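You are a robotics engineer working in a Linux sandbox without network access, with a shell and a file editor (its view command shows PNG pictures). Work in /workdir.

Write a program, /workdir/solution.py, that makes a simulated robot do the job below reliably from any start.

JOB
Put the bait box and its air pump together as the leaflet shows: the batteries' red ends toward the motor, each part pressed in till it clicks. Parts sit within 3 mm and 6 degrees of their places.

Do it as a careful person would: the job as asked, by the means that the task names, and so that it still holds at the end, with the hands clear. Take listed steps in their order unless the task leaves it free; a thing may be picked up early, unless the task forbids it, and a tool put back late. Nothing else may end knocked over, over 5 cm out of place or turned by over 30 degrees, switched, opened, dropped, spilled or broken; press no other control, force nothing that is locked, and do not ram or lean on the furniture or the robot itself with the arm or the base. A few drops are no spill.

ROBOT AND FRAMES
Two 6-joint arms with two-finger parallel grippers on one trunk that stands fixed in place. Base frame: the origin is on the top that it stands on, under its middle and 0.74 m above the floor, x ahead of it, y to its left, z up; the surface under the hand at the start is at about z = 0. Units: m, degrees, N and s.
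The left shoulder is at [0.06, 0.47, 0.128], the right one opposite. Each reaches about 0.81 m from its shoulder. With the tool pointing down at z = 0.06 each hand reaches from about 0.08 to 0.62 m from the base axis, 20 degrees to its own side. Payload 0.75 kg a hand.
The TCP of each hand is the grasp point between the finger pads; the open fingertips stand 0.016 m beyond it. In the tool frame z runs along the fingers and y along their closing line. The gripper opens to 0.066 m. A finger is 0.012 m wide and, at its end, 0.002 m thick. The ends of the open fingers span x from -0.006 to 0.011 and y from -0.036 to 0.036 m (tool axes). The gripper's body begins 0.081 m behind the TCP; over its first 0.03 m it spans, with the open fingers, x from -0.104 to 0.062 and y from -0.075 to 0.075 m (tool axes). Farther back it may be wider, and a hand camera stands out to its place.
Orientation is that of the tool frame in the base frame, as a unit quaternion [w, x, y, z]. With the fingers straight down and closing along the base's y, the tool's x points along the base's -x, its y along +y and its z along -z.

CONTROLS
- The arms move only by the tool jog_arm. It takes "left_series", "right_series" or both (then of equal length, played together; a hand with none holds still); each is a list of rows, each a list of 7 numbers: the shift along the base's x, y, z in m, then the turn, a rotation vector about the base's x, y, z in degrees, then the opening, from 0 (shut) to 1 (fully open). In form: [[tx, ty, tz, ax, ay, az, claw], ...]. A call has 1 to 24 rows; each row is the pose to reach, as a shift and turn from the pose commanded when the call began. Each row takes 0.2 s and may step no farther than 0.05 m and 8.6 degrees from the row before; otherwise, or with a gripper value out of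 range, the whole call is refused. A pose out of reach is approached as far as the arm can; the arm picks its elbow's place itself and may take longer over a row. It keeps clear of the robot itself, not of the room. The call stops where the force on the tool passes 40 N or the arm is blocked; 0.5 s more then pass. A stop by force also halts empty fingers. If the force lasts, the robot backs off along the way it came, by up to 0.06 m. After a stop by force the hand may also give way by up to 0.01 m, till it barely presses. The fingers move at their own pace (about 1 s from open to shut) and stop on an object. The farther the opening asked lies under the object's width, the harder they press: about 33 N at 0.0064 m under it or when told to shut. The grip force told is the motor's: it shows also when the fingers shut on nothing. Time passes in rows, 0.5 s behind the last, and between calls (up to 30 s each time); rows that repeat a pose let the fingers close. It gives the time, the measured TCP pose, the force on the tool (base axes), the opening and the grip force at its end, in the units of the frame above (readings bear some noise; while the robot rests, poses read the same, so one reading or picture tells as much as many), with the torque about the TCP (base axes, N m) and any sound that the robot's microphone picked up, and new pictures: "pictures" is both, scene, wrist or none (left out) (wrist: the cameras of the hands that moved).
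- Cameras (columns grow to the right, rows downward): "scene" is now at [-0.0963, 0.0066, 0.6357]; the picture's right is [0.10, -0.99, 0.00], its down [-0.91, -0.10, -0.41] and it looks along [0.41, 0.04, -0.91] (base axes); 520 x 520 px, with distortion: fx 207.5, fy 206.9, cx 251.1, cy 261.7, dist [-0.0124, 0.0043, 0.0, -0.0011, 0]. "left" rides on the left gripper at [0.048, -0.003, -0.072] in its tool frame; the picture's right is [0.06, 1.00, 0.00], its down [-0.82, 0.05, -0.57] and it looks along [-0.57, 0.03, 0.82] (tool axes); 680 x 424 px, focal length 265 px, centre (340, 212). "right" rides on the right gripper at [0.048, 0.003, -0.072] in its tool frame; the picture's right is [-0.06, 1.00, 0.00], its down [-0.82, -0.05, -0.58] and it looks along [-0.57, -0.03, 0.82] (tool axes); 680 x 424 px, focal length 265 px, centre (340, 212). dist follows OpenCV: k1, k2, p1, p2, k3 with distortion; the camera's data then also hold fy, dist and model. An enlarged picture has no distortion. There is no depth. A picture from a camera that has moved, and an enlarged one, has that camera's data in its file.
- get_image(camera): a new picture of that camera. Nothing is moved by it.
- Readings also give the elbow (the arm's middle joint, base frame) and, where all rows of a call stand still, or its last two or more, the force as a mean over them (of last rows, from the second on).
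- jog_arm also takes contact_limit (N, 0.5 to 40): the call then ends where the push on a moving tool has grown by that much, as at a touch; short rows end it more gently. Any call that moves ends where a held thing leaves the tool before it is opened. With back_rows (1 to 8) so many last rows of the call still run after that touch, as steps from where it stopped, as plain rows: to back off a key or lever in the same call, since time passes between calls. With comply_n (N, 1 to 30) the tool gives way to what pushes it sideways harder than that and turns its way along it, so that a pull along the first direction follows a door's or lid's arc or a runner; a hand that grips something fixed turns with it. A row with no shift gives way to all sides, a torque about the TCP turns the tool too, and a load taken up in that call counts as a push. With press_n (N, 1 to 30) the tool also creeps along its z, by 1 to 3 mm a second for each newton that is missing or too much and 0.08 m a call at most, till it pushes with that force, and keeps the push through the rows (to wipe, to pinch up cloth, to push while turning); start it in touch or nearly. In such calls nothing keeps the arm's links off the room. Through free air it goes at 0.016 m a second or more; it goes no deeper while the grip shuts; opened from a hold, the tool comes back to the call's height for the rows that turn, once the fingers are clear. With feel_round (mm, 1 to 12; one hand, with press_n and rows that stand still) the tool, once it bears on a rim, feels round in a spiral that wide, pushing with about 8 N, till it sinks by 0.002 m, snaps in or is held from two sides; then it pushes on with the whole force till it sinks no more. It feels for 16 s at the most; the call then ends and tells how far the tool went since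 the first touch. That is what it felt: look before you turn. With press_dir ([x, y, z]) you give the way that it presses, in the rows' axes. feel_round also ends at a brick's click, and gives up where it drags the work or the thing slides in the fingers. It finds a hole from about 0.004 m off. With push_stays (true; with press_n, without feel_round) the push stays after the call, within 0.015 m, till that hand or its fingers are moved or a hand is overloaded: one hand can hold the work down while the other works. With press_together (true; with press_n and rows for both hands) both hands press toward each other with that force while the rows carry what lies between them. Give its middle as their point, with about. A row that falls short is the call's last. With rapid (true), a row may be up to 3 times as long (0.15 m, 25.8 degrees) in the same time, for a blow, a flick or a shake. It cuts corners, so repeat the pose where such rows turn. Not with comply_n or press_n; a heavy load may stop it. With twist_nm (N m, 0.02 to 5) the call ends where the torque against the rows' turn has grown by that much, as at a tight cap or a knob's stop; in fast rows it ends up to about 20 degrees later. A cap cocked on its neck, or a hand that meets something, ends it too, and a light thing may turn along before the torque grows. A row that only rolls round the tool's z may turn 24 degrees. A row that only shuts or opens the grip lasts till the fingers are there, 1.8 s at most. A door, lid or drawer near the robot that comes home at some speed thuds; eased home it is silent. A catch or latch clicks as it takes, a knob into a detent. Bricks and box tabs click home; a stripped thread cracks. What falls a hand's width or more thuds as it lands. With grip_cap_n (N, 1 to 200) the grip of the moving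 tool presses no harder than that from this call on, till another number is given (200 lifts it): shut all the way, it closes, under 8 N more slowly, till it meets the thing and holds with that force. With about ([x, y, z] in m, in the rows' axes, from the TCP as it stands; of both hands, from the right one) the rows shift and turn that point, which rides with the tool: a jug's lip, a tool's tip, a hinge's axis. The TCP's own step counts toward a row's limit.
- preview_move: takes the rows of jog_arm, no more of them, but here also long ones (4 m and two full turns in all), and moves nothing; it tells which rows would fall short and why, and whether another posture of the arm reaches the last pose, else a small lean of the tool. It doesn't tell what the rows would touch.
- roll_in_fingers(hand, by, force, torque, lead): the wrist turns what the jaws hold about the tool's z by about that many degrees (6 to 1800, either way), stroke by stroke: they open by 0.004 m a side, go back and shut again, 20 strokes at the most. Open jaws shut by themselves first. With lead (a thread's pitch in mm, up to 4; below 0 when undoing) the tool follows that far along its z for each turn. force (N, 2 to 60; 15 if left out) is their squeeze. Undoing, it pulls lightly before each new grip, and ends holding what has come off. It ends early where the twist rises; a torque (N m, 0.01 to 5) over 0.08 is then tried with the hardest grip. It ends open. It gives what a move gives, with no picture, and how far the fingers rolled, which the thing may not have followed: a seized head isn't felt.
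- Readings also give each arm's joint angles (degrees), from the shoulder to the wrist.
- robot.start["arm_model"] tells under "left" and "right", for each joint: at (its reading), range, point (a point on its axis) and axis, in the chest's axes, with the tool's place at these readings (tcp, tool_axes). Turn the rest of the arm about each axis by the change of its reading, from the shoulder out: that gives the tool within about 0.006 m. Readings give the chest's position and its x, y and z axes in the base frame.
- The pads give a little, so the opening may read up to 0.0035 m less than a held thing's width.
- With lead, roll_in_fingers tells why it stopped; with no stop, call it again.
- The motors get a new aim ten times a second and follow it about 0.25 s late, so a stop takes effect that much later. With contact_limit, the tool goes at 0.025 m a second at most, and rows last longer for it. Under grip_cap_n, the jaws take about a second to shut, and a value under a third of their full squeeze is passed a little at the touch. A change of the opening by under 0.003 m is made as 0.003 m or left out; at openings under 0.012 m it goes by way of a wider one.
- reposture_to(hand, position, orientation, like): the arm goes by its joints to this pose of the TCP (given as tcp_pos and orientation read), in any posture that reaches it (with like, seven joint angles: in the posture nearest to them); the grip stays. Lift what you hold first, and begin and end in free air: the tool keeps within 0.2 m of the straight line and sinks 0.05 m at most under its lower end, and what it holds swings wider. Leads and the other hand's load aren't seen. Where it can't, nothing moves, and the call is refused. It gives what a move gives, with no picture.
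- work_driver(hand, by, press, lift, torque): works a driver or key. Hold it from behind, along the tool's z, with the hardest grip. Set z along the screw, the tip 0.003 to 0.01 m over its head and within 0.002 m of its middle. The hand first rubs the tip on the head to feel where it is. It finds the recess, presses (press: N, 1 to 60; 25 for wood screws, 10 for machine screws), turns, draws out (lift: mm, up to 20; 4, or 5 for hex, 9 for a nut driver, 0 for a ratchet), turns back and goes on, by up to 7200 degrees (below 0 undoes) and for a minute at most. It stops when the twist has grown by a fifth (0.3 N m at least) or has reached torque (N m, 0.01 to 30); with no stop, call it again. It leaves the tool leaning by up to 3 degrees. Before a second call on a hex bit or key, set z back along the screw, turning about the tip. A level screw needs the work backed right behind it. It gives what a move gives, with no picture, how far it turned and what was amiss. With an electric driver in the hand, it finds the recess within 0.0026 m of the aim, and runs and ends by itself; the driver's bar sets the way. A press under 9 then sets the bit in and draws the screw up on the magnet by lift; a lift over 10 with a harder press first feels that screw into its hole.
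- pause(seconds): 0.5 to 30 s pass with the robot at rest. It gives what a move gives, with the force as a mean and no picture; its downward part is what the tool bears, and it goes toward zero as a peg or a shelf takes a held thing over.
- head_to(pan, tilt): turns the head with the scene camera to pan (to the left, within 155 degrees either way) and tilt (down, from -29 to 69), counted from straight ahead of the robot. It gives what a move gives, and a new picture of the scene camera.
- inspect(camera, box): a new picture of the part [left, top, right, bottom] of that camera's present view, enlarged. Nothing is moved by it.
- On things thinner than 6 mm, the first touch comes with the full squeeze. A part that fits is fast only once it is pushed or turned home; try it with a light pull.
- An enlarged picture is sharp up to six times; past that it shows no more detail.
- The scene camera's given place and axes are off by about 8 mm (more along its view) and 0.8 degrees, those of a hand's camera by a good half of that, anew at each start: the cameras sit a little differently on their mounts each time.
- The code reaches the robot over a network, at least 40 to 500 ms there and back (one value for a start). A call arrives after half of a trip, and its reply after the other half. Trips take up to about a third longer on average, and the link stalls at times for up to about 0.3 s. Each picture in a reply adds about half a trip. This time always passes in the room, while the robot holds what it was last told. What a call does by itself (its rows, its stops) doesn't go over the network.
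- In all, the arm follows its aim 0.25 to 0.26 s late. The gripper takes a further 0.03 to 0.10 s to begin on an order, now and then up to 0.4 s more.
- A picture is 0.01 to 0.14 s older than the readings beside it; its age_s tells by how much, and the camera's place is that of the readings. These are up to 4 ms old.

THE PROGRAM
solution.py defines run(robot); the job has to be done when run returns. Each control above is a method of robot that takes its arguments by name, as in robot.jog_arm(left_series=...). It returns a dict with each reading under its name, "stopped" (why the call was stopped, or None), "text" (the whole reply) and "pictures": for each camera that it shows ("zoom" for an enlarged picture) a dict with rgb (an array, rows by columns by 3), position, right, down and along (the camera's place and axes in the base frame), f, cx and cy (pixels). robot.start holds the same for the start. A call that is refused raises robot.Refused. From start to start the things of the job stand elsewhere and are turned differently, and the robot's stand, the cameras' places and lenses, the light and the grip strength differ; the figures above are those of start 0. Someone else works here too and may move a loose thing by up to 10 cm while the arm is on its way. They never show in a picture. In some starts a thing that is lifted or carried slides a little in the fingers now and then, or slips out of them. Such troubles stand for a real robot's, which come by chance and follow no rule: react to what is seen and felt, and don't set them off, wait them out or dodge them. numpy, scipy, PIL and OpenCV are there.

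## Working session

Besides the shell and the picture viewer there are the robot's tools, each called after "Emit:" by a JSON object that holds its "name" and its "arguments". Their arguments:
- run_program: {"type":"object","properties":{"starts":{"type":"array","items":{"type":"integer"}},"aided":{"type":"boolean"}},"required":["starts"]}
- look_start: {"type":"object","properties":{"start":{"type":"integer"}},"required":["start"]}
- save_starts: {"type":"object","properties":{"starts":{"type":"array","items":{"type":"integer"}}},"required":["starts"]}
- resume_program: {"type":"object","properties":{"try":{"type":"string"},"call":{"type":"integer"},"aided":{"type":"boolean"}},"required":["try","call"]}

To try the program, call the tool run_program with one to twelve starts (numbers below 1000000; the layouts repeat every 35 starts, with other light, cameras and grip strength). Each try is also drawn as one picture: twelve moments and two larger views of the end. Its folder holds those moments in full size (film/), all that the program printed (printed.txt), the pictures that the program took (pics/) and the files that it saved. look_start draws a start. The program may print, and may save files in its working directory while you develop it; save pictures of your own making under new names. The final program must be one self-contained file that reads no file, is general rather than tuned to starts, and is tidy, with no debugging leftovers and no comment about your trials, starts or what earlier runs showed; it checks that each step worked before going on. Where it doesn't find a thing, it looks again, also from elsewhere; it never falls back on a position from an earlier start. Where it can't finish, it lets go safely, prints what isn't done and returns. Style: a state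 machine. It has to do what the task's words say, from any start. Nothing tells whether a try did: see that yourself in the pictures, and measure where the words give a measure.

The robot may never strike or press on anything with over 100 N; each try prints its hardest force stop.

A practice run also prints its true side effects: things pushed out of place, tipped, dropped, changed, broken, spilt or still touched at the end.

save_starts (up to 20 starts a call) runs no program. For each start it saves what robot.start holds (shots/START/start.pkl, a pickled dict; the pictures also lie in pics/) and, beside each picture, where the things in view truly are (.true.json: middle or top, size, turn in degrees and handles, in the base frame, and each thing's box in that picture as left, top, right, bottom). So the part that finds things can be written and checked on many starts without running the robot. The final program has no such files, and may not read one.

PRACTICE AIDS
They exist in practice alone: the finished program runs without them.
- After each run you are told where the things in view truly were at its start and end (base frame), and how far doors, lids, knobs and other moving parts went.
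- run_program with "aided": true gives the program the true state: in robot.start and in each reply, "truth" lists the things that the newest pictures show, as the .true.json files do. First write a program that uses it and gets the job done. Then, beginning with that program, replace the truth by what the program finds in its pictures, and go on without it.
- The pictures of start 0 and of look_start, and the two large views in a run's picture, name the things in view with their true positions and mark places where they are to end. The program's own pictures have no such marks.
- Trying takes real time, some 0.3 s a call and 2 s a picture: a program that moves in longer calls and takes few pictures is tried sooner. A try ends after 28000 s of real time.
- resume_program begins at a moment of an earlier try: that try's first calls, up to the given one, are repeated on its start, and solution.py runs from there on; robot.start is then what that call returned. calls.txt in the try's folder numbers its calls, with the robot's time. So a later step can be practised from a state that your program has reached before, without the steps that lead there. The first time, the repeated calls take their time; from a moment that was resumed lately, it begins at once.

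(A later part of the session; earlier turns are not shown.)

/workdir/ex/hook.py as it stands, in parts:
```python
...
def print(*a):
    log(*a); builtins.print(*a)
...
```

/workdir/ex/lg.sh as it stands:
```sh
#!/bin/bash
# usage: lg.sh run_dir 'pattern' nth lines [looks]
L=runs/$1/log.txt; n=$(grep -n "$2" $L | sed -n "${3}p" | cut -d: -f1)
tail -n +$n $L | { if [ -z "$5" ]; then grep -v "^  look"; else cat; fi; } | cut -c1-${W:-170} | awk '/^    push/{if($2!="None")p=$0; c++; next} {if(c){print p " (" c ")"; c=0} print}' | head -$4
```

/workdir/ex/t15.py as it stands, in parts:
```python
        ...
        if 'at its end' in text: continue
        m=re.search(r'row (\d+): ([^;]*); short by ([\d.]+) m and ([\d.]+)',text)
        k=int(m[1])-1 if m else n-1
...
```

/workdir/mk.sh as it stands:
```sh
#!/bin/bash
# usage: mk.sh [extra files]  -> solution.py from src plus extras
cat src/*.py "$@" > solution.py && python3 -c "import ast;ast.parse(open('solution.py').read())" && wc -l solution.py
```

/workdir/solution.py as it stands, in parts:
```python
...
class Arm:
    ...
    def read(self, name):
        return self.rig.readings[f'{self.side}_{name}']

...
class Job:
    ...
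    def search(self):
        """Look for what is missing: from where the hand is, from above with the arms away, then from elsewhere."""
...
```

Emit:
{"name": "run_program", "arguments": {"starts": [25,26,27,28,29,30,31,32,33,34]}}

```text
start 25: the program ran to its end; ended at 528 s after 279 calls; force stops 0; side effects: none; picture: runs/032_start25/film.png
truly, at the start (base frame, m): bait box middle [0.273, -0.06, 0.043], turned 156.0 degrees; bait box lid middle [0.209, 0.266, 0.019], turned -74.0 degrees; air pump middle [0.167, -0.255, 0.02], turned 31.0 degrees; battery middle [0.469, -0.148, 0.013], turned -96.0 degrees; battery middle [0.478, -0.279, 0.013], turned -46.0 degrees; battery cover middle [0.482, 0.289, 0.017], turned -171.0 degrees; air pipe middle [0.407, -0.373, 0.077], turned -91.0 degrees; hatch plug middle [0.397, 0.171, 0.015], turned -97.0 degrees; parts stand middle [0.373, -0.322, 0.025], turned -91.0 degrees
truly, at the end (base frame, m): bait box middle [0.273, -0.061, 0.043], turned 157.0 degrees; bait box lid middle [0.273, -0.061, 0.097], turned -23.0 degrees; air pump middle [0.132, -0.192, 0.031], turned 148.0 degrees; battery middle [0.469, -0.148, 0.013], turned -96.0 degrees; battery middle [0.478, -0.279, 0.013], turned -46.0 degrees; battery cover middle [0.482, 0.289, 0.017], turned -171.0 degrees; air pipe middle [0.407, -0.373, 0.077], turned -91.0 degrees; hatch plug middle [0.397, 0.171, 0.015], turned -97.0 degrees; parts stand middle [0.373, -0.322, 0.025], turned -91.0 degrees
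Not clicked in: pump, battery, battery, cover, pipe, plug. Last trouble: no hand can bring the pump to its place.

start 26: the program ran to its end; ended at 714 s after 574 calls; force stops 0; side effects: none; picture: runs/032_start26/film.png
truly, at the start (base frame, m): bait box middle [0.267, 0.097, 0.043], turned -144.0 degrees; bait box lid middle [0.265, 0.363, 0.019], turned 88.0 degrees; air pump middle [0.322, -0.299, 0.02], turned 82.0 degrees; battery middle [0.156, -0.258, 0.013], turned 73.0 degrees; battery middle [0.506, 0.006, 0.013], turned 48.0 degrees; battery cover middle [0.526, 0.434, 0.017], turned -100.0 degrees; air pipe middle [0.515, -0.235, 0.077], turned -96.0 degrees; hatch plug middle [0.455, 0.252, 0.015], turned 150.0 degrees; parts stand middle [0.485, -0.181, 0.025], turned -96.0 degrees; bait box leaflet middle [0.649, 0.04, 0.133], turned -90.0 degrees
truly, at the end (base frame, m): bait box middle [0.195, -0.049, 0.043], turned 165.0 degrees; bait box lid middle [0.195, -0.049, 0.097], turned -15.0 degrees; air pump middle [0.205, -0.013, 0.12], turned -14.0 degrees; battery cover middle [0.183, -0.007, 0.119], turned -15.0 degrees; air pipe middle [0.255, -0.06, 0.094], turned -15.0 degrees; hatch plug middle [0.138, -0.061, 0.1], turned 75.0 degrees; parts stand middle [0.486, -0.182, 0.025], turned -96.0 degrees
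All parts are clicked in.

start 27: the program ran to its end; ended at 680 s after 596 calls; force stops 0; side effects: none; picture: runs/032_start27/film.png
truly, at the start (base frame, m): bait box middle [0.197, 0.04, 0.043], turned 165.0 degrees; bait box lid middle [0.338, 0.384, 0.019], turned 144.0 degrees; air pump middle [0.121, -0.143, 0.02], turned -24.0 degrees; battery middle [0.462, -0.122, 0.013], turned -63.0 degrees; battery middle [0.229, -0.282, 0.013], turned 179.0 degrees; battery cover middle [0.366, 0.181, 0.017], turned 86.0 degrees; air pipe middle [0.394, -0.248, 0.077], turned -85.0 degrees; hatch plug middle [0.373, -0.068, 0.015], turned -44.0 degrees; parts stand middle [0.354, -0.201, 0.025], turned -85.0 degrees
truly, at the end (base frame, m): bait box middle [0.197, 0.035, 0.043], turned 166.0 degrees; bait box lid middle [0.197, 0.035, 0.097], turned 165.0 degrees; air pump middle [0.187, -0.002, 0.12], turned 165.0 degrees; battery cover middle [0.208, -0.008, 0.119], turned -15.0 degrees; air pipe middle [0.137, 0.046, 0.094], turned 165.0 degrees; hatch plug middle [0.254, 0.047, 0.1], turned -26.0 degrees; parts stand middle [0.354, -0.201, 0.025], turned -85.0 degrees
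All parts are clicked in.

start 28: the program ran to its end; ended at 552 s after 523 calls; force stops 0; side effects: none; picture: runs/032_start28/film.png
truly, at the start (base frame, m): bait box middle [0.241, 0.004, 0.043], turned -168.0 degrees; bait box lid middle [0.21, 0.271, 0.019], turned 109.0 degrees; air pump middle [0.351, -0.384, 0.02], turned 170.0 degrees; battery middle [0.56, -0.313, 0.013], turned 125.0 degrees; battery middle [0.227, -0.257, 0.013], turned -30.0 degrees; battery cover middle [0.387, 0.287, 0.017], turned 58.0 degrees; air pipe middle [0.395, -0.292, 0.077], turned -87.0 degrees; hatch plug middle [0.601, 0.245, 0.015], turned 165.0 degrees; parts stand middle [0.358, -0.244, 0.025], turned -87.0 degrees
truly, at the end (base frame, m): bait box middle [0.241, 0.005, 0.043], turned -167.0 degrees; bait box lid middle [0.241, 0.005, 0.097], turned -167.0 degrees; air pump middle [0.249, -0.032, 0.12], turned -167.0 degrees; battery cover middle [0.271, -0.027, 0.119], turned -167.0 degrees; air pipe middle [0.182, -0.013, 0.094], turned -167.0 degrees; hatch plug middle [0.285, 0.042, 0.1], turned 119.0 degrees; parts stand middle [0.358, -0.245, 0.025], turned -86.0 degrees
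All parts are clicked in.

start 29: the program ran to its end; ended at 629 s after 452 calls; force stops 0; side effects: none; picture: runs/032_start29/film.png
truly, at the start (base frame, m): bait box middle [0.214, 0.056, 0.043], turned 170.0 degrees; bait box lid middle [0.254, 0.322, 0.019], turned -122.0 degrees; air pump middle [0.217, -0.209, 0.02], turned -103.0 degrees; battery middle [0.382, 0.01, 0.013], turned 109.0 degrees; battery middle [0.476, -0.101, 0.013], turned -70.0 degrees; battery cover middle [0.477, 0.325, 0.017], turned -21.0 degrees; air pipe middle [0.378, -0.245, 0.077], turned -115.0 degrees; hatch plug middle [0.472, 0.042, 0.015], turned -20.0 degrees; parts stand middle [0.367, -0.184, 0.025], turned -115.0 degrees; bait box leaflet middle [0.638, 0.045, 0.133], turned -90.0 degrees
truly, at the end (base frame, m): bait box middle [0.213, 0.053, 0.043], turned 170.0 degrees; bait box lid middle [0.213, 0.052, 0.097], turned 170.0 degrees; air pump middle [0.207, 0.015, 0.12], turned 170.0 degrees; battery cover middle [0.228, 0.011, 0.119], turned 170.0 degrees; air pipe middle [0.152, 0.058, 0.094], turned 170.0 degrees; hatch plug middle [0.269, 0.069, 0.1], turned -33.0 degrees; parts stand middle [0.366, -0.186, 0.025], turned -114.0 degrees
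All parts are clicked in.

start 30: the program ran to its end; ended at 836 s after 629 calls; force stops 0; side effects: none; picture: runs/032_start30/film.png
truly, at the start (base frame, m): bait box middle [0.45, 0.048, 0.043], turned -90.0 degrees; bait box lid middle [0.279, 0.296, 0.019], turned -175.0 degrees; air pump middle [0.237, -0.03, 0.02], turned -21.0 degrees; battery middle [0.411, -0.1, 0.013], turned 178.0 degrees; battery middle [0.246, 0.113, 0.013], turned 62.0 degrees; battery cover middle [0.473, 0.384, 0.017], turned -55.0 degrees; air pipe middle [0.386, -0.289, 0.077], turned -93.0 degrees; hatch plug middle [0.485, -0.135, 0.015], turned 75.0 degrees; parts stand middle [0.354, -0.238, 0.025], turned -93.0 degrees; bait box leaflet middle [0.651, 0.049, 0.133], turned -90.0 degrees
truly, at the end (base frame, m): bait box middle [0.157, -0.154, 0.043], turned 135.0 degrees; bait box lid middle [0.157, -0.154, 0.097], turned -45.0 degrees; air pump middle [0.184, -0.127, 0.12], turned -45.0 degrees; battery cover middle [0.169, -0.111, 0.119], turned 135.0 degrees; air pipe middle [0.204, -0.193, 0.094], turned -46.0 degrees; hatch plug middle [0.102, -0.135, 0.1], turned -90.0 degrees; parts stand middle [0.355, -0.238, 0.025], turned -92.0 degrees
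All parts are clicked in.

start 31: the program ran to its end; ended at 582 s after 543 calls; force stops 0; side effects: none; picture: runs/032_start31/film.png
truly, at the start (base frame, m): bait box middle [0.39, -0.027, 0.043], turned -163.0 degrees; bait box lid middle [0.218, 0.288, 0.019], turned -61.0 degrees; air pump middle [0.407, -0.204, 0.02], turned 3.0 degrees; battery middle [0.451, -0.336, 0.013], turned -48.0 degrees; battery middle [0.227, -0.225, 0.013], turned 107.0 degrees; battery cover middle [0.433, 0.264, 0.017], turned -149.0 degrees; air pipe middle [0.325, -0.413, 0.077], turned -107.0 degrees; hatch plug middle [0.218, -0.136, 0.015], turned -157.0 degrees; parts stand middle [0.306, -0.355, 0.025], turned -107.0 degrees
truly, at the end (base frame, m): bait box middle [0.196, 0.022, 0.043], turned -179.0 degrees; bait box lid middle [0.196, 0.022, 0.097], turned -179.0 degrees; air pump middle [0.197, -0.016, 0.12], turned -179.0 degrees; battery cover middle [0.219, -0.016, 0.119], turned 1.0 degrees; air pipe middle [0.136, 0.017, 0.094], turned -180.0 degrees; hatch plug middle [0.248, 0.049, 0.1], turned -99.0 degrees; parts stand middle [0.308, -0.355, 0.025], turned -107.0 degrees
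All parts are clicked in.

start 32: the program ran to its end; ended at 675 s after 658 calls; force stops 0; side effects: none; picture: runs/032_start32/film.png
truly, at the start (base frame, m): bait box middle [0.294, 0.055, 0.043], turned 92.0 degrees; bait box lid middle [0.041, 0.202, 0.019], turned -152.0 degrees; air pump middle [0.168, -0.049, 0.02], turned 84.0 degrees; battery middle [0.074, -0.061, 0.013], turned 73.0 degrees; battery middle [0.342, -0.108, 0.013], turned 159.0 degrees; battery cover middle [0.214, 0.414, 0.017], turned -79.0 degrees; air pipe middle [0.313, -0.306, 0.077], turned -76.0 degrees; hatch plug middle [0.259, -0.132, 0.015], turned 75.0 degrees; bait box leaflet middle [0.553, 0.05, 0.133], turned -90.0 degrees; parts stand middle [0.267, -0.266, 0.025], turned -76.0 degrees
truly, at the end (base frame, m): bait box middle [0.292, 0.058, 0.043], turned 92.0 degrees; bait box lid middle [0.292, 0.058, 0.097], turned -88.0 degrees; air pump middle [0.33, 0.06, 0.12], turned -88.0 degrees; battery cover middle [0.329, 0.082, 0.119], turned 93.0 degrees; air pipe middle [0.299, -0.003, 0.094], turned -88.0 degrees; hatch plug middle [0.264, 0.109, 0.1], turned -17.0 degrees; parts stand middle [0.266, -0.267, 0.025], turned -76.0 degrees
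All parts are clicked in.

start 33: the program ran to its end; ended at 507 s after 497 calls; force stops 0; side effects: none; picture: runs/032_start33/film.png
truly, at the start (base frame, m): bait box middle [0.292, -0.02, 0.043], turned 170.0 degrees; bait box lid middle [0.15, 0.235, 0.019], turned -99.0 degrees; air pump middle [0.11, -0.228, 0.02], turned -144.0 degrees; battery middle [0.34, -0.346, 0.013], turned -36.0 degrees; battery middle [0.426, -0.233, 0.013], turned -43.0 degrees; battery cover middle [0.304, 0.432, 0.017], turned 108.0 degrees; air pipe middle [0.32, -0.276, 0.077], turned -87.0 degrees; hatch plug middle [0.337, 0.307, 0.015], turned -129.0 degrees; parts stand middle [0.282, -0.228, 0.025], turned -87.0 degrees
truly, at the end (base frame, m): bait box middle [0.292, -0.021, 0.043], turned 170.0 degrees; bait box lid middle [0.292, -0.021, 0.097], turned 170.0 degrees; air pump middle [0.286, -0.058, 0.12], turned 170.0 degrees; battery cover middle [0.307, -0.062, 0.119], turned -10.0 degrees; air pipe middle [0.231, -0.014, 0.094], turned 170.0 degrees; hatch plug middle [0.348, -0.005, 0.1], turned 71.0 degrees; parts stand middle [0.282, -0.229, 0.025], turned -87.0 degrees
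All parts are clicked in.

start 34: the program ran to its end; ended at 503 s after 520 calls; force stops 0; side effects: none; picture: runs/032_start34/film.png
truly, at the start (base frame, m): bait box middle [0.201, 0.016, 0.043], turned 123.0 degrees; bait box lid middle [0.244, 0.298, 0.019], turned -7.0 degrees; air pump middle [0.496, -0.195, 0.02], turned 98.0 degrees; battery middle [0.166, -0.272, 0.013], turned -38.0 degrees; battery middle [0.192, -0.187, 0.013], turned -17.0 degrees; battery cover middle [0.499, 0.33, 0.017], turned -19.0 degrees; air pipe middle [0.382, -0.262, 0.077], turned -92.0 degrees; hatch plug middle [0.483, 0.115, 0.015], turned 55.0 degrees; parts stand middle [0.348, -0.211, 0.025], turned -91.0 degrees; bait box leaflet middle [0.654, 0.052, 0.133], turned -89.0 degrees
truly, at the end (base frame, m): bait box middle [0.199, 0.015, 0.043], turned 123.0 degrees; bait box lid middle [0.199, 0.015, 0.097], turned -57.0 degrees; air pump middle [0.231, 0.036, 0.12], turned -56.0 degrees; battery cover middle [0.218, 0.054, 0.119], turned -56.0 degrees; air pipe middle [0.237, -0.034, 0.094], turned -56.0 degrees; hatch plug middle [0.149, 0.044, 0.1], turned 88.0 degrees; parts stand middle [0.349, -0.211, 0.025], turned -91.0 degrees
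All parts are clicked in.
```

View /workdir/runs/032_start25/film.png

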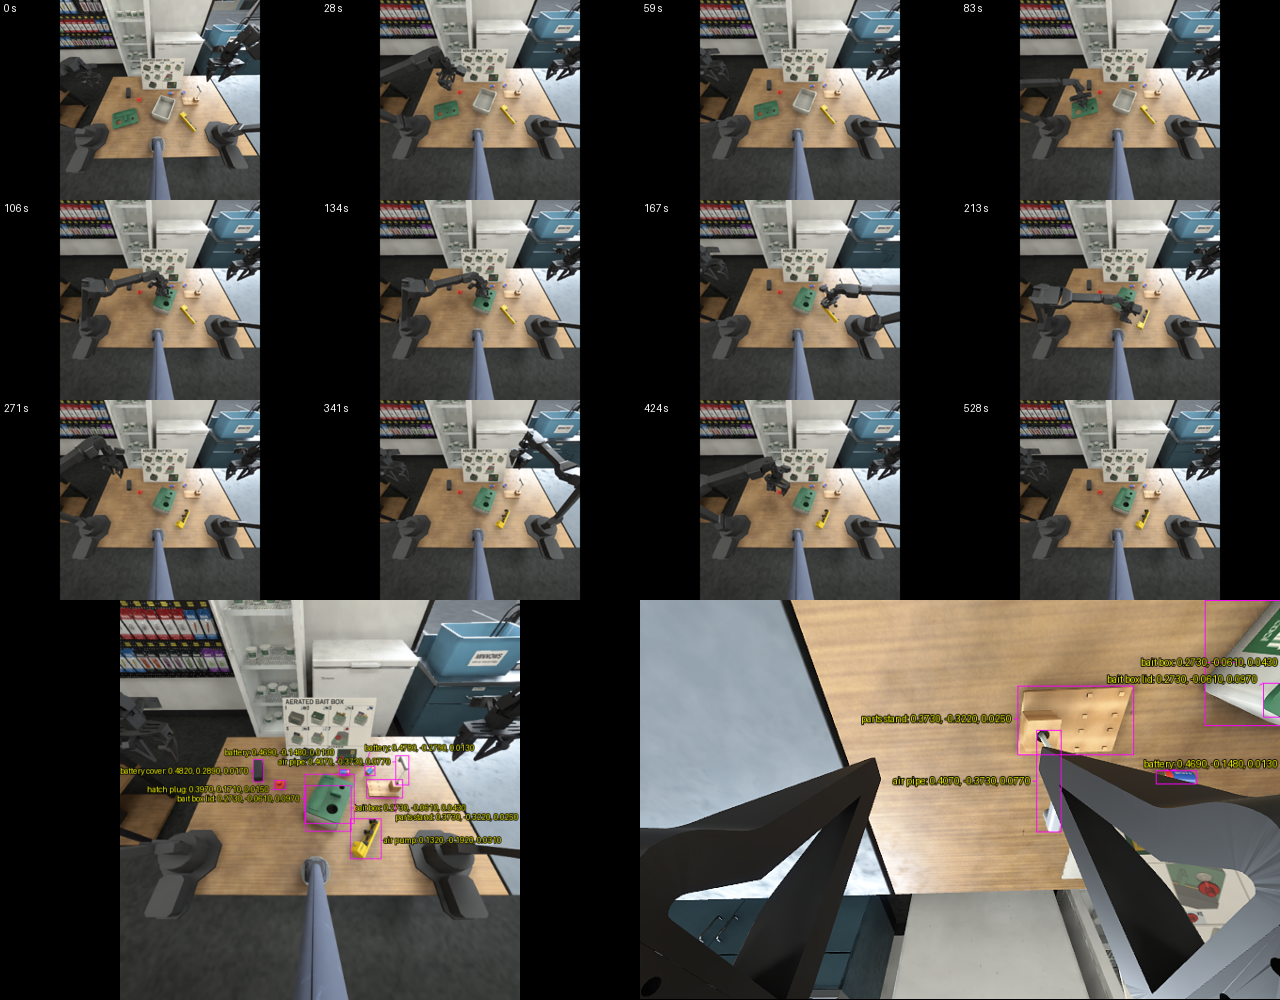

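View /workdir/runs/032_start30/film.png

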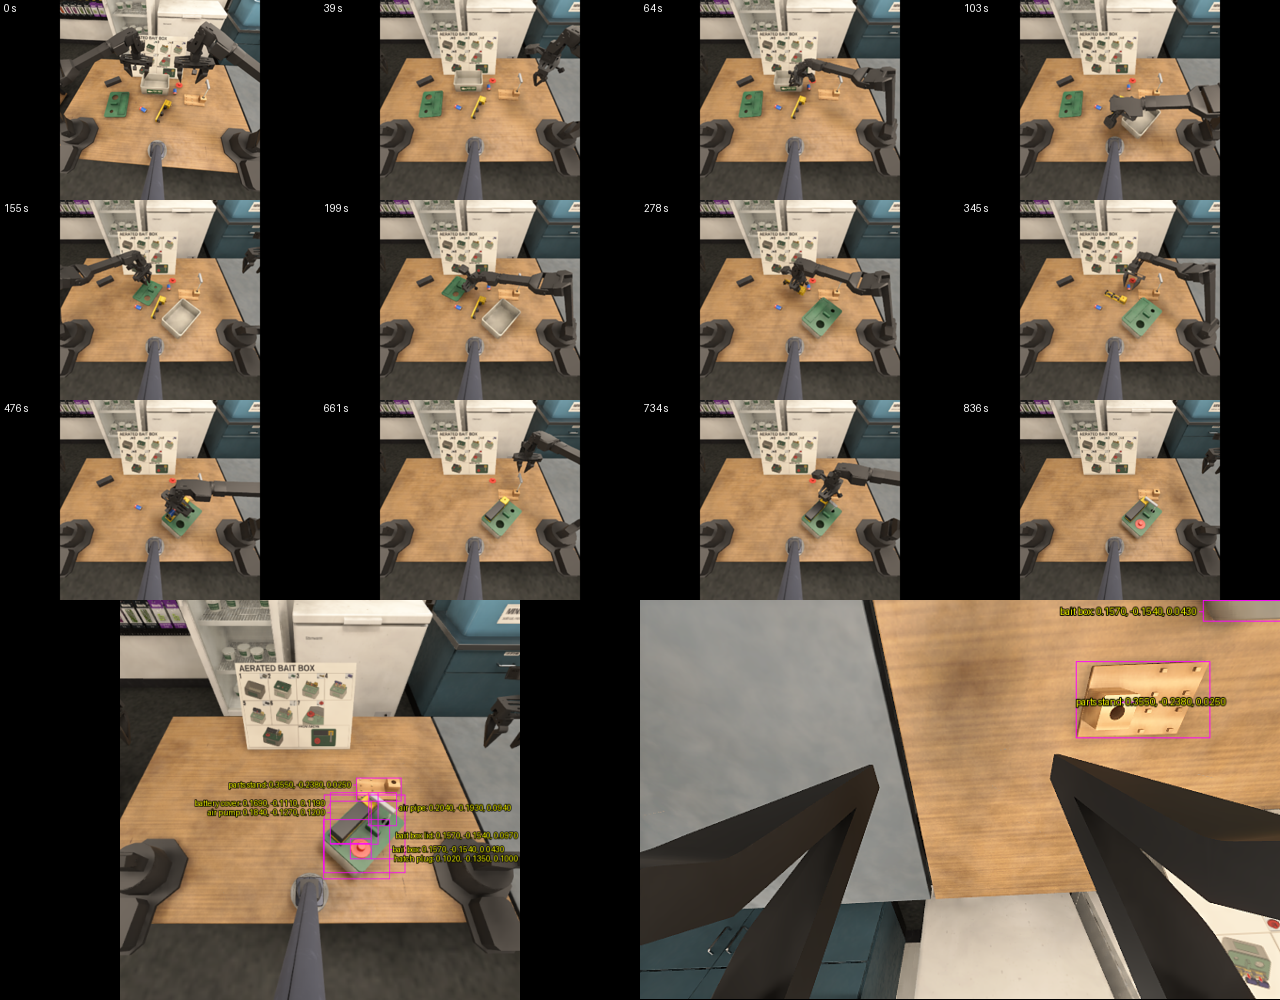

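```bash
cd /workdir && cp solution.py sol_032_clean.py; grep -n -i -E "stopped|left the|reach" runs/032_start25/calls.txt | head; head -5 runs/032_start25/calls.txt; ./mk.sh ex/hook.py
```

```text
1 1.8 s jog_arm
2 4.2 s jog_arm
3 5.7 s head_to
4 7.2 s inspect
5 7.8 s inspect
2261 solution.py
```

Emit:
{"name": "run_program", "arguments": {"starts": [25], "aided": true}}

```text
start 25: the program ran to its end; ended at 798 s after 582 calls; force stops 0; side effects: none; picture: runs/033_start25/film.png
truly, at the start (base frame, m): bait box middle [0.273, -0.06, 0.043], turned 156.0 degrees; bait box lid middle [0.209, 0.266, 0.019], turned -74.0 degrees; air pump middle [0.167, -0.255, 0.02], turned 31.0 degrees; battery middle [0.469, -0.148, 0.013], turned -96.0 degrees; battery middle [0.478, -0.279, 0.013], turned -46.0 degrees; battery cover middle [0.482, 0.289, 0.017], turned -171.0 degrees; air pipe middle [0.407, -0.373, 0.077], turned -91.0 degrees; hatch plug middle [0.397, 0.171, 0.015], turned -97.0 degrees; parts stand middle [0.373, -0.322, 0.025], turned -91.0 degrees
truly, at the end (base frame, m): bait box middle [0.274, -0.061, 0.043], turned 156.0 degrees; bait box lid middle [0.274, -0.061, 0.097], turned -24.0 degrees; air pump middle [0.289, -0.026, 0.12], turned -23.0 degrees; battery cover middle [0.269, -0.018, 0.119], turned 156.0 degrees; air pipe middle [0.332, -0.081, 0.094], turned -23.0 degrees; hatch plug middle [0.216, -0.064, 0.1], turned 55.0 degrees; parts stand middle [0.374, -0.322, 0.025], turned -90.0 degrees
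All parts are clicked in.
| lid(l9) | pump(r25) set_down | pump(l23) | battery(r0)x2 | cover(l5) catch18 catch19x2 | pipe(r3) | plug(l2) finish calls 582
```

```bash
cd /workdir; ls runs/032_start25; cat runs/032_start25/printed.txt; ls runs/032_start25/pics | grep png | tr '\n' ' '; echo; sed -n 120,215p runs/032_start25/calls.txt | tr '\n' ';'
```

```text
calls.txt
film
film.png
pics
printed.txt
solution.py
Not clicked in: pump, battery, battery, cover, pipe, plug. Last trouble: no hand can bring the pump to its place.
000_left.png 000_right.png 000_scene.png 003_scene.png 004_zoom.png 005_zoom.png 006_zoom.png 007_zoom.png 008_zoom.png 013_left.png 017_left.png 021_left.png 026_right.png 029_right.png 033_right.png 038_left.png 039_zoom.png 043_left.png 044_zoom.png 059_left.png 060_zoom.png 064_left.png 065_zoom.png 074_left.png 076_zoom.png 092_left.png 093_zoom.png 114_left.png 115_zoom.png 122_right.png 123_zoom.png 127_right.png 128_zoom.png 134_right.png 135_zoom.png 139_right.png 141_zoom.png 156_right.png 157_zoom.png 164_left.png 165_zoom.png 169_left.png 170_zoom.png 180_left.png 184_zoom.png 185_zoom.png 186_zoom.png 190_left.png 193_left.png 197_left.png 200_left.png 203_left.png 207_left.png 210_left.png 213_left.png 218_right.png 221_right.png 225_right.png 228_right.png 232_right.png 235_right.png 238_right.png 242_right.png 243_right.png 245_zoom.png 246_zoom.png 247_zoom.png 250_left.png 254_left.png 257_left.png 260_left.png 264_left.png 267_left.png 270_left.png 274_left.png 278_right.png 281_right.png 285_right.png 288_right.png 291_right.png 294_right.png 298_right.png 301_right.png 302_right.png 304_zoom.png 305_zoom.png 306_zoom.png 310_left.png 313_left.png 316_left.png 319_left.png 320_zoom.png 
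120 181.5 s jog_arm;121 182.6 s jog_arm;122 183.7 s jog_arm;123 184.9 s jog_arm;124 186.0 s jog_arm;125 187.1 s jog_arm;126 188.3 s jog_arm;127 189.7 s jog_arm;128 191.0 s jog_arm;129 192.7 s jog_arm;130 194.0 s jog_arm;131 194.5 s get_image;132 195.2 s inspect;133 202.2 s jog_arm;134 204.1 s jog_arm;135 204.6 s preview_move;136 209.6 s jog_arm;137 212.3 s jog_arm;138 212.8 s get_image;139 213.4 s inspect;140 215.9 s jog_arm;141 217.3 s jog_arm;142 217.8 s get_image;143 218.5 s inspect;144 220.5 s jog_arm;145 221.9 s jog_arm;146 223.1 s jog_arm;147 225.1 s jog_arm;148 227.7 s jog_arm;149 229.0 s jog_arm;150 230.8 s jog_arm;151 232.9 s jog_arm;152 233.3 s get_image;153 241.6 s jog_arm;154 244.2 s jog_arm;155 244.6 s inspect;156 245.3 s inspect;157 245.9 s inspect;158 255.9 s preview_move;159 259.1 s jog_arm;160 259.6 s get_image;161 262.7 s preview_move;162 264.4 s jog_arm;163 264.8 s get_image;164 268.4 s preview_move;165 271.4 s jog_arm;166 271.9 s get_image;167 273.5 s preview_move;168 276.9 s jog_arm;169 277.4 s get_image;170 279.8 s preview_move;171 281.3 s jog_arm;172 281.8 s get_image;173 284.1 s preview_move;174 288.5 s jog_arm;175 288.9 s get_image;176 292.2 s preview_move;177 295.0 s jog_arm;178 295.4 s get_image;179 298.7 s preview_move;180 302.4 s jog_arm;181 302.8 s get_image;182 306.2 s jog_arm;183 306.7 s preview_move;184 309.5 s jog_arm;185 309.9 s get_image;186 315.1 s preview_move;187 317.7 s jog_arm;188 318.1 s get_image;189 323.2 s preview_move;190 327.0 s jog_arm;191 327.5 s get_image;192 329.9 s preview_move;193 333.1 s jog_arm;194 333.6 s get_image;195 338.9 s preview_move;196 341.2 s jog_arm;197 341.7 s get_image;198 344.0 s preview_move;199 347.6 s jog_arm;200 348.1 s get_image;201 353.6 s preview_move;202 355.8 s jog_arm;203 356.2 s get_image;204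 358.8 s preview_move;205 362.2 s jog_arm;206 362.7 s get_image;207 364.0 s get_image;208 367.1 s jog_arm;209 367.7 s inspect;210 368.3 s inspect;211 368.9 s inspect;212 378.9 s preview_move;213 381.1 s jog_arm;214 381.6 s get_image;215 383.4 s preview_move;
```

```bash
cd /workdir && W=200 ex/lg.sh 033_start25 '== TAKE pump' 1 40 | grep -v "^    push" | cut -c1-200; cat ex/tile.py
```

```text
== TAKE pump right call 90 t 130 
  hold 25 from [ 156 -231   20]/[88 24 24] to [ 120 -220   20]/[  0 127 127] table
  settle 3 [-0.8  1.  15.4  0.1 -0.1  0.2] -> [-0.5 -0.1 -0.4 -0.2  0.1 -0.1]
  settle 3 [-0.5 -0.2 19.6 -0.2  0.1 -0.1] -> [ 0.1 -0.6  0.6  0.3 -0.1  0.2]
== CARRY pump right call 110 t 161 
== SET_DOWN pump right call 113 t 170 
  settle 1 [ 2.5 -1.9 54.9 -1.5  1.4 -0.1] -> [-0.7  0.5 -1.4 -0.1  0.1 -0. ]
  TRUTH bait box [273 -59  43] y156 t0; bait box lid [273 -59  97] y-24 t0; air pump [ 117 -192   20] y-180 t90; battery [ 469 -148   13] y-96 t0; battery [ 478 -279   13] y-46 t0; battery cover [482 
== CHOOSE pump right call 128 t 187 
== TAKE pump left call 128 t 187 
  hold 23 from [ 120 -220   20]/[  0 127 127] to [292 -25  91]/[  0   0 -24] seat
  settle 2 [ 1.7  8.4 12.5  0.3  0.2  0.3] -> [-0.8 -0.5 -1.2 -0.1 -0.1  0.2]
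  settle 2 [-0.7 10.3 15.6 -0.1 -0.1  0.2] -> [ 0.4 -0.5  0.9 -0.2 -0.2  0.2]
== CARRY pump left call 147 t 223 
  misfit [ 2.9 -4.5 67.4] [ 5.2  1.6 -0.3] in hand [ 0.   1.8  0.1 -1.8  0.  -0.3] w 0.0412
== INSERT pump left call 152 t 235 
  settle 6 [ 0.6 -6.1 53.2  5.4 -0.7 -0.3] -> [ 0.8  0.2 -1.3  0.1 -0.1  0.1]
  misfit [ 0.7  0.  14.7] [ 0.1 -0.  -0. ] in hand [ 0.1  1.9  0.2 -1.9  0.1 -0.3] w 0.0412
  settle 5 [ 0.7 -0.3  6.8  0.1 -0.1 -0. ] -> [-0.2  0.2 -0.7  0.1  0.2  0.2]
  misfit [0.4 0.5 1.1] [-0.1  0.2  0.3] in hand [-0.   2.2 -0.1 -2.3  0.1 -0.3] w 0.0412
== INSERT pump left call 174 t 261 
== PUSH pump left call 174 t 261 
  call 184 t274 {} stopped: None {'heard': 'snap'} F [-6.4, 5.9, 13.9] w 0.0412
== CHECK pump left call 188 t 280 
  checked True True [0.1 0.4 0.2] [-0.4 -0.   0.2]
  TRUTH bait box [273 -59  43] y156 t0; bait box lid [273 -59  97] y-24 t0; air pump [289 -25 120] y-24 t0; battery [ 469 -148   13] y-96 t0; battery [ 478 -279   13] y-46 t0; battery cover [482 289  
== CHOOSE pump left call 190 t 280 
== TAKE battery right call 190 t 280 
  hold 0 from [ 481 -281   13]/[  0   0 -46] to [248  -5 115]/[  0   0 -24] seat
  settle 1 [-0.1 -0.4 16.2 -0.   0.2  0.1] -> [-1.  -0.6  0.2 -0.4 -0.1 -0.1]
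  settle 3 [-1.  -0.6 20.2 -0.4 -0.1 -0.1] -> [-0.4  0.5 -1.  -0.2 -0.2  0.2]
== CARRY battery right call 207 t 305 
  misfit [ 6.4  5.2 65.5] [ 0.  -1.1 -0.2] in hand [-1.3 -0.1 -0.8 -0.  -0.2  0.2] w 0.0246
== INSERT battery right call 211 t 312 
  settle 7 [ 7.9  2.3 33.5  0.4 -1.4 -0.2] -> [ 1.2  0.7 -1.7  0.1  0.2  0.4]
  misfit [ 1.2  1.2 30.4] [-0.   0.1  0.4] in hand [-1.3 -0.1 -0.9 -0.  -0.3  0.1] w 0.0246
import sys, cv2, numpy as np
# usage: tile.py out cols width files...
out, cols, w = sys.argv[1], int(sys.argv[2]), int(sys.argv[3])
ims=[]
for f in sys.argv[4:]:
    im=cv2.imread(f); 
    if im is None: continue
    h=int(w*424/680); s=min(w/im.shape[1],h/im.shape[0]) if im.shape[0]==im.shape[1] and False else w/im.shape[1]
    im=cv2.resize(im,None,fx=s,fy=s,interpolation=cv2.INTER_AREA)
    cv2.putText(im,f.split('/')[-1][:-4],(4,14),0,.5,(255,255,255),1); ims.append(im)
rows=[]
for k in range(0,len(ims),cols):
    r=ims[k:k+cols]; H=max(i.shape[0] for i in r)
    r=[cv2.copyMakeBorder(i,0,H-i.shape[0],0,w-i.shape[1],0) for i in r]+[np.zeros((H,w,3),np.uint8)]*(cols-len(r))
    rows.append(np.hstack(r))
cv2.imwrite(out,np.vstack(rows))
```

```bash
cd /workdir && P=runs/032_start25/pics; python3 ex/tile.py v/a.png 3 520 $P/{157_zoom,165_zoom,170_zoom,184_zoom,186_zoom,247_zoom,169_left,180_left,221_right}.png; ./mk.sh ex/hook.py
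```

```text
2261 solution.py
```

View /workdir/v/a.png

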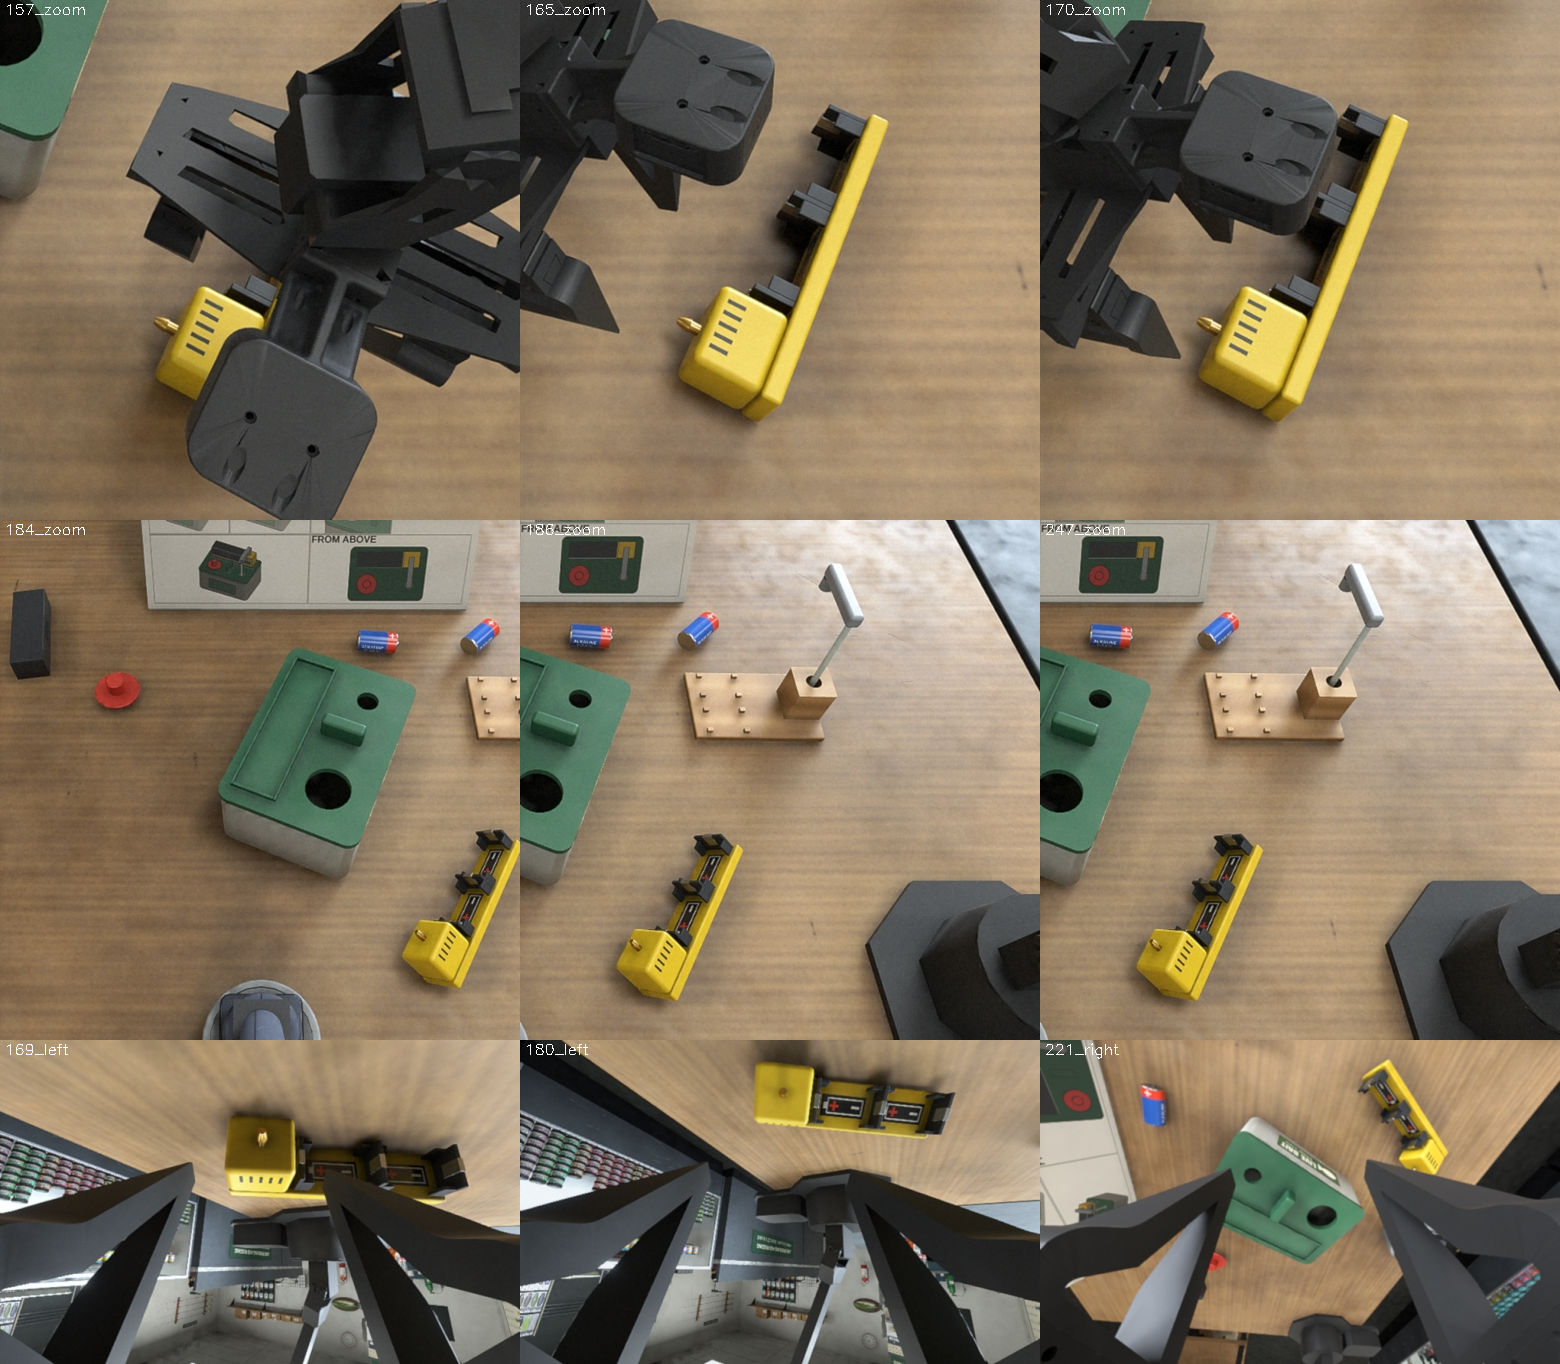

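```bash
cd /workdir && python3 - <<'E'
import glob,re
from collections import Counter,defaultdict
N={'lid':'bait box lid','pump':'air pump','battery':'battery','cover':'battery cover','pipe':'air pipe','plug':'hatch plug','box':'bait box'}
R=defaultdict(list)
for f in sorted(glob.glob('runs/0[123]*/log.txt')):
    sol=open(f.replace('log.txt','solution.py')).read()
    forced='DROP' in sol or 'drop' in sol.split('development hooks')[-1]
    L=open(f).read().split('\n'); st=part=hold=None
    for i,l in enumerate(L):
        if l.startswith('== '): w=l.split(); st,part=w[1],w[2]
        if l.startswith('  hold'): hold=l.split()[1]
        if 'TROUBLE' in l and 'held thing left' in l and part in N:
            t=next((x for x in L[i:] if 'TRUTH' in x),'')
            m=re.findall(r'(?:TRUTH |; )'+N[part]+r' \[\s*(-?\d+)\s+(-?\d+)\s+(-?\d+)\] y(-?\d+) t(\d+)',t)
            R[part].append('%s%s %s h%s r%s %s'%('*' if forced else '',f[5:-8].replace('_start','/'),st,hold,re.search(r'row (\d+)',l).group(1),['z%s t%s'%(x[2],x[4]) for x in m]))
for p,r in R.items(): print(p); print('  '+'\n  '.join(r))
E
```

```text
lid
  016/4 TAKE h0 r5 ['z19 t0']
  018/17 TAKE h0 r5 ['z19 t0']
  019/17 TAKE h0 r5 ['z19 t0']
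  *020/41 TAKE h2 r5 ['z19 t0']
  *021/41 TAKE h2 r5 ['z19 t0']
  025/110 CARRY h2 r4 ['z19 t0']
  025/112 CARRY h2 r10 ['z19 t0']
  029/140 CARRY h4 r4 ['z19 t0']
  030/147 TAKE h2 r5 ['z19 t0']
  030/147 TAKE h3 r5 ['z19 t0']
battery
  016/4 TAKE h3 r5 ['z13 t11', 'z115 t2']
  017/1 CARRY h21 r1 ['z13 t0', 'z13 t73']
  017/9 TAKE h0 r5 ['z115 t1', 'z13 t3']
  018/17 TAKE h1 r5 ['z115 t1', 'z13 t12']
  018/17 CARRY h1 r5 ['z115 t1', 'z13 t76']
  019/3 TAKE h0 r5 ['z116 t1', 'z13 t83']
  *021/41 TAKE h5 r5 ['z13 t0', 'z13 t56']
  024/84 TAKE h0 r5 ['z13 t79', 'z115 t8']
  024/91 CARRY h0 r5 ['z13 t0', 'z13 t17']
  024/91 TAKE h1 r5 ['z13 t0', 'z13 t11']
  025/106 TAKE h2 r5 ['z13 t0', 'z13 t129']
  025/106 CARRY h4 r11 ['z13 t61', 'z116 t123']
  025/109 TAKE h3 r5 ['z13 t10', 'z13 t0']
  025/94 TAKE h5 r5 ['z13 t119', 'z13 t0']
  026/120 TAKE h18 r5 ['z13 t164', 'z115 t7']
  026/120 TAKE h7 r5 ['z13 t39', 'z115 t7']
  030/146 TAKE h5 r5 ['z13 t0', 'z13 t3']
  030/147 TAKE h18 r5 ['z115 t0', 'z13 t45']
  030/148 TAKE h3 r5 ['z13 t0', 'z13 t12']
  031/158 CARRY h18 r6 ['z13 t82', 'z116 t1']
pump
  017/12 TAKE h19 r5 ['z20 t90']
  017/9 TAKE h18 r5 ['z20 t90']
  018/17 CARRY h24 r6 ['z28 t0']
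  *022/45 CARRY h19 r8 ['z28 t0']
  023/72 TAKE h18 r5 ['z28 t0']
  023/76 TAKE h2 r5 ['z28 t0']
  029/126 CARRY h25 r8 ['z20 t90']
  030/146 TAKE h2 r5 ['z28 t0']
  030/148 CARRY h23 r7 ['z28 t0']
  031/149 TAKE h18 r5 ['z28 t0']
  031/162 CARRY h21 r4 ['z28 t0']
pipe
  017/5 SEARCH h0 r6 []
  018/17 CARRY h1 r5 ['z70 t180']
  *020/48 TAKE h40 r9 ['z8 t90']
box
  019/24 TAKE h1 r5 ['z43 t0']
  019/3 TAKE h14 r5 ['z43 t0']
  019/3 TAKE h15 r5 ['z43 t0']
  025/110 TAKE h14 r5 ['z43 t0']
  031/162 TAKE h14 r5 ['z43 t0']
```

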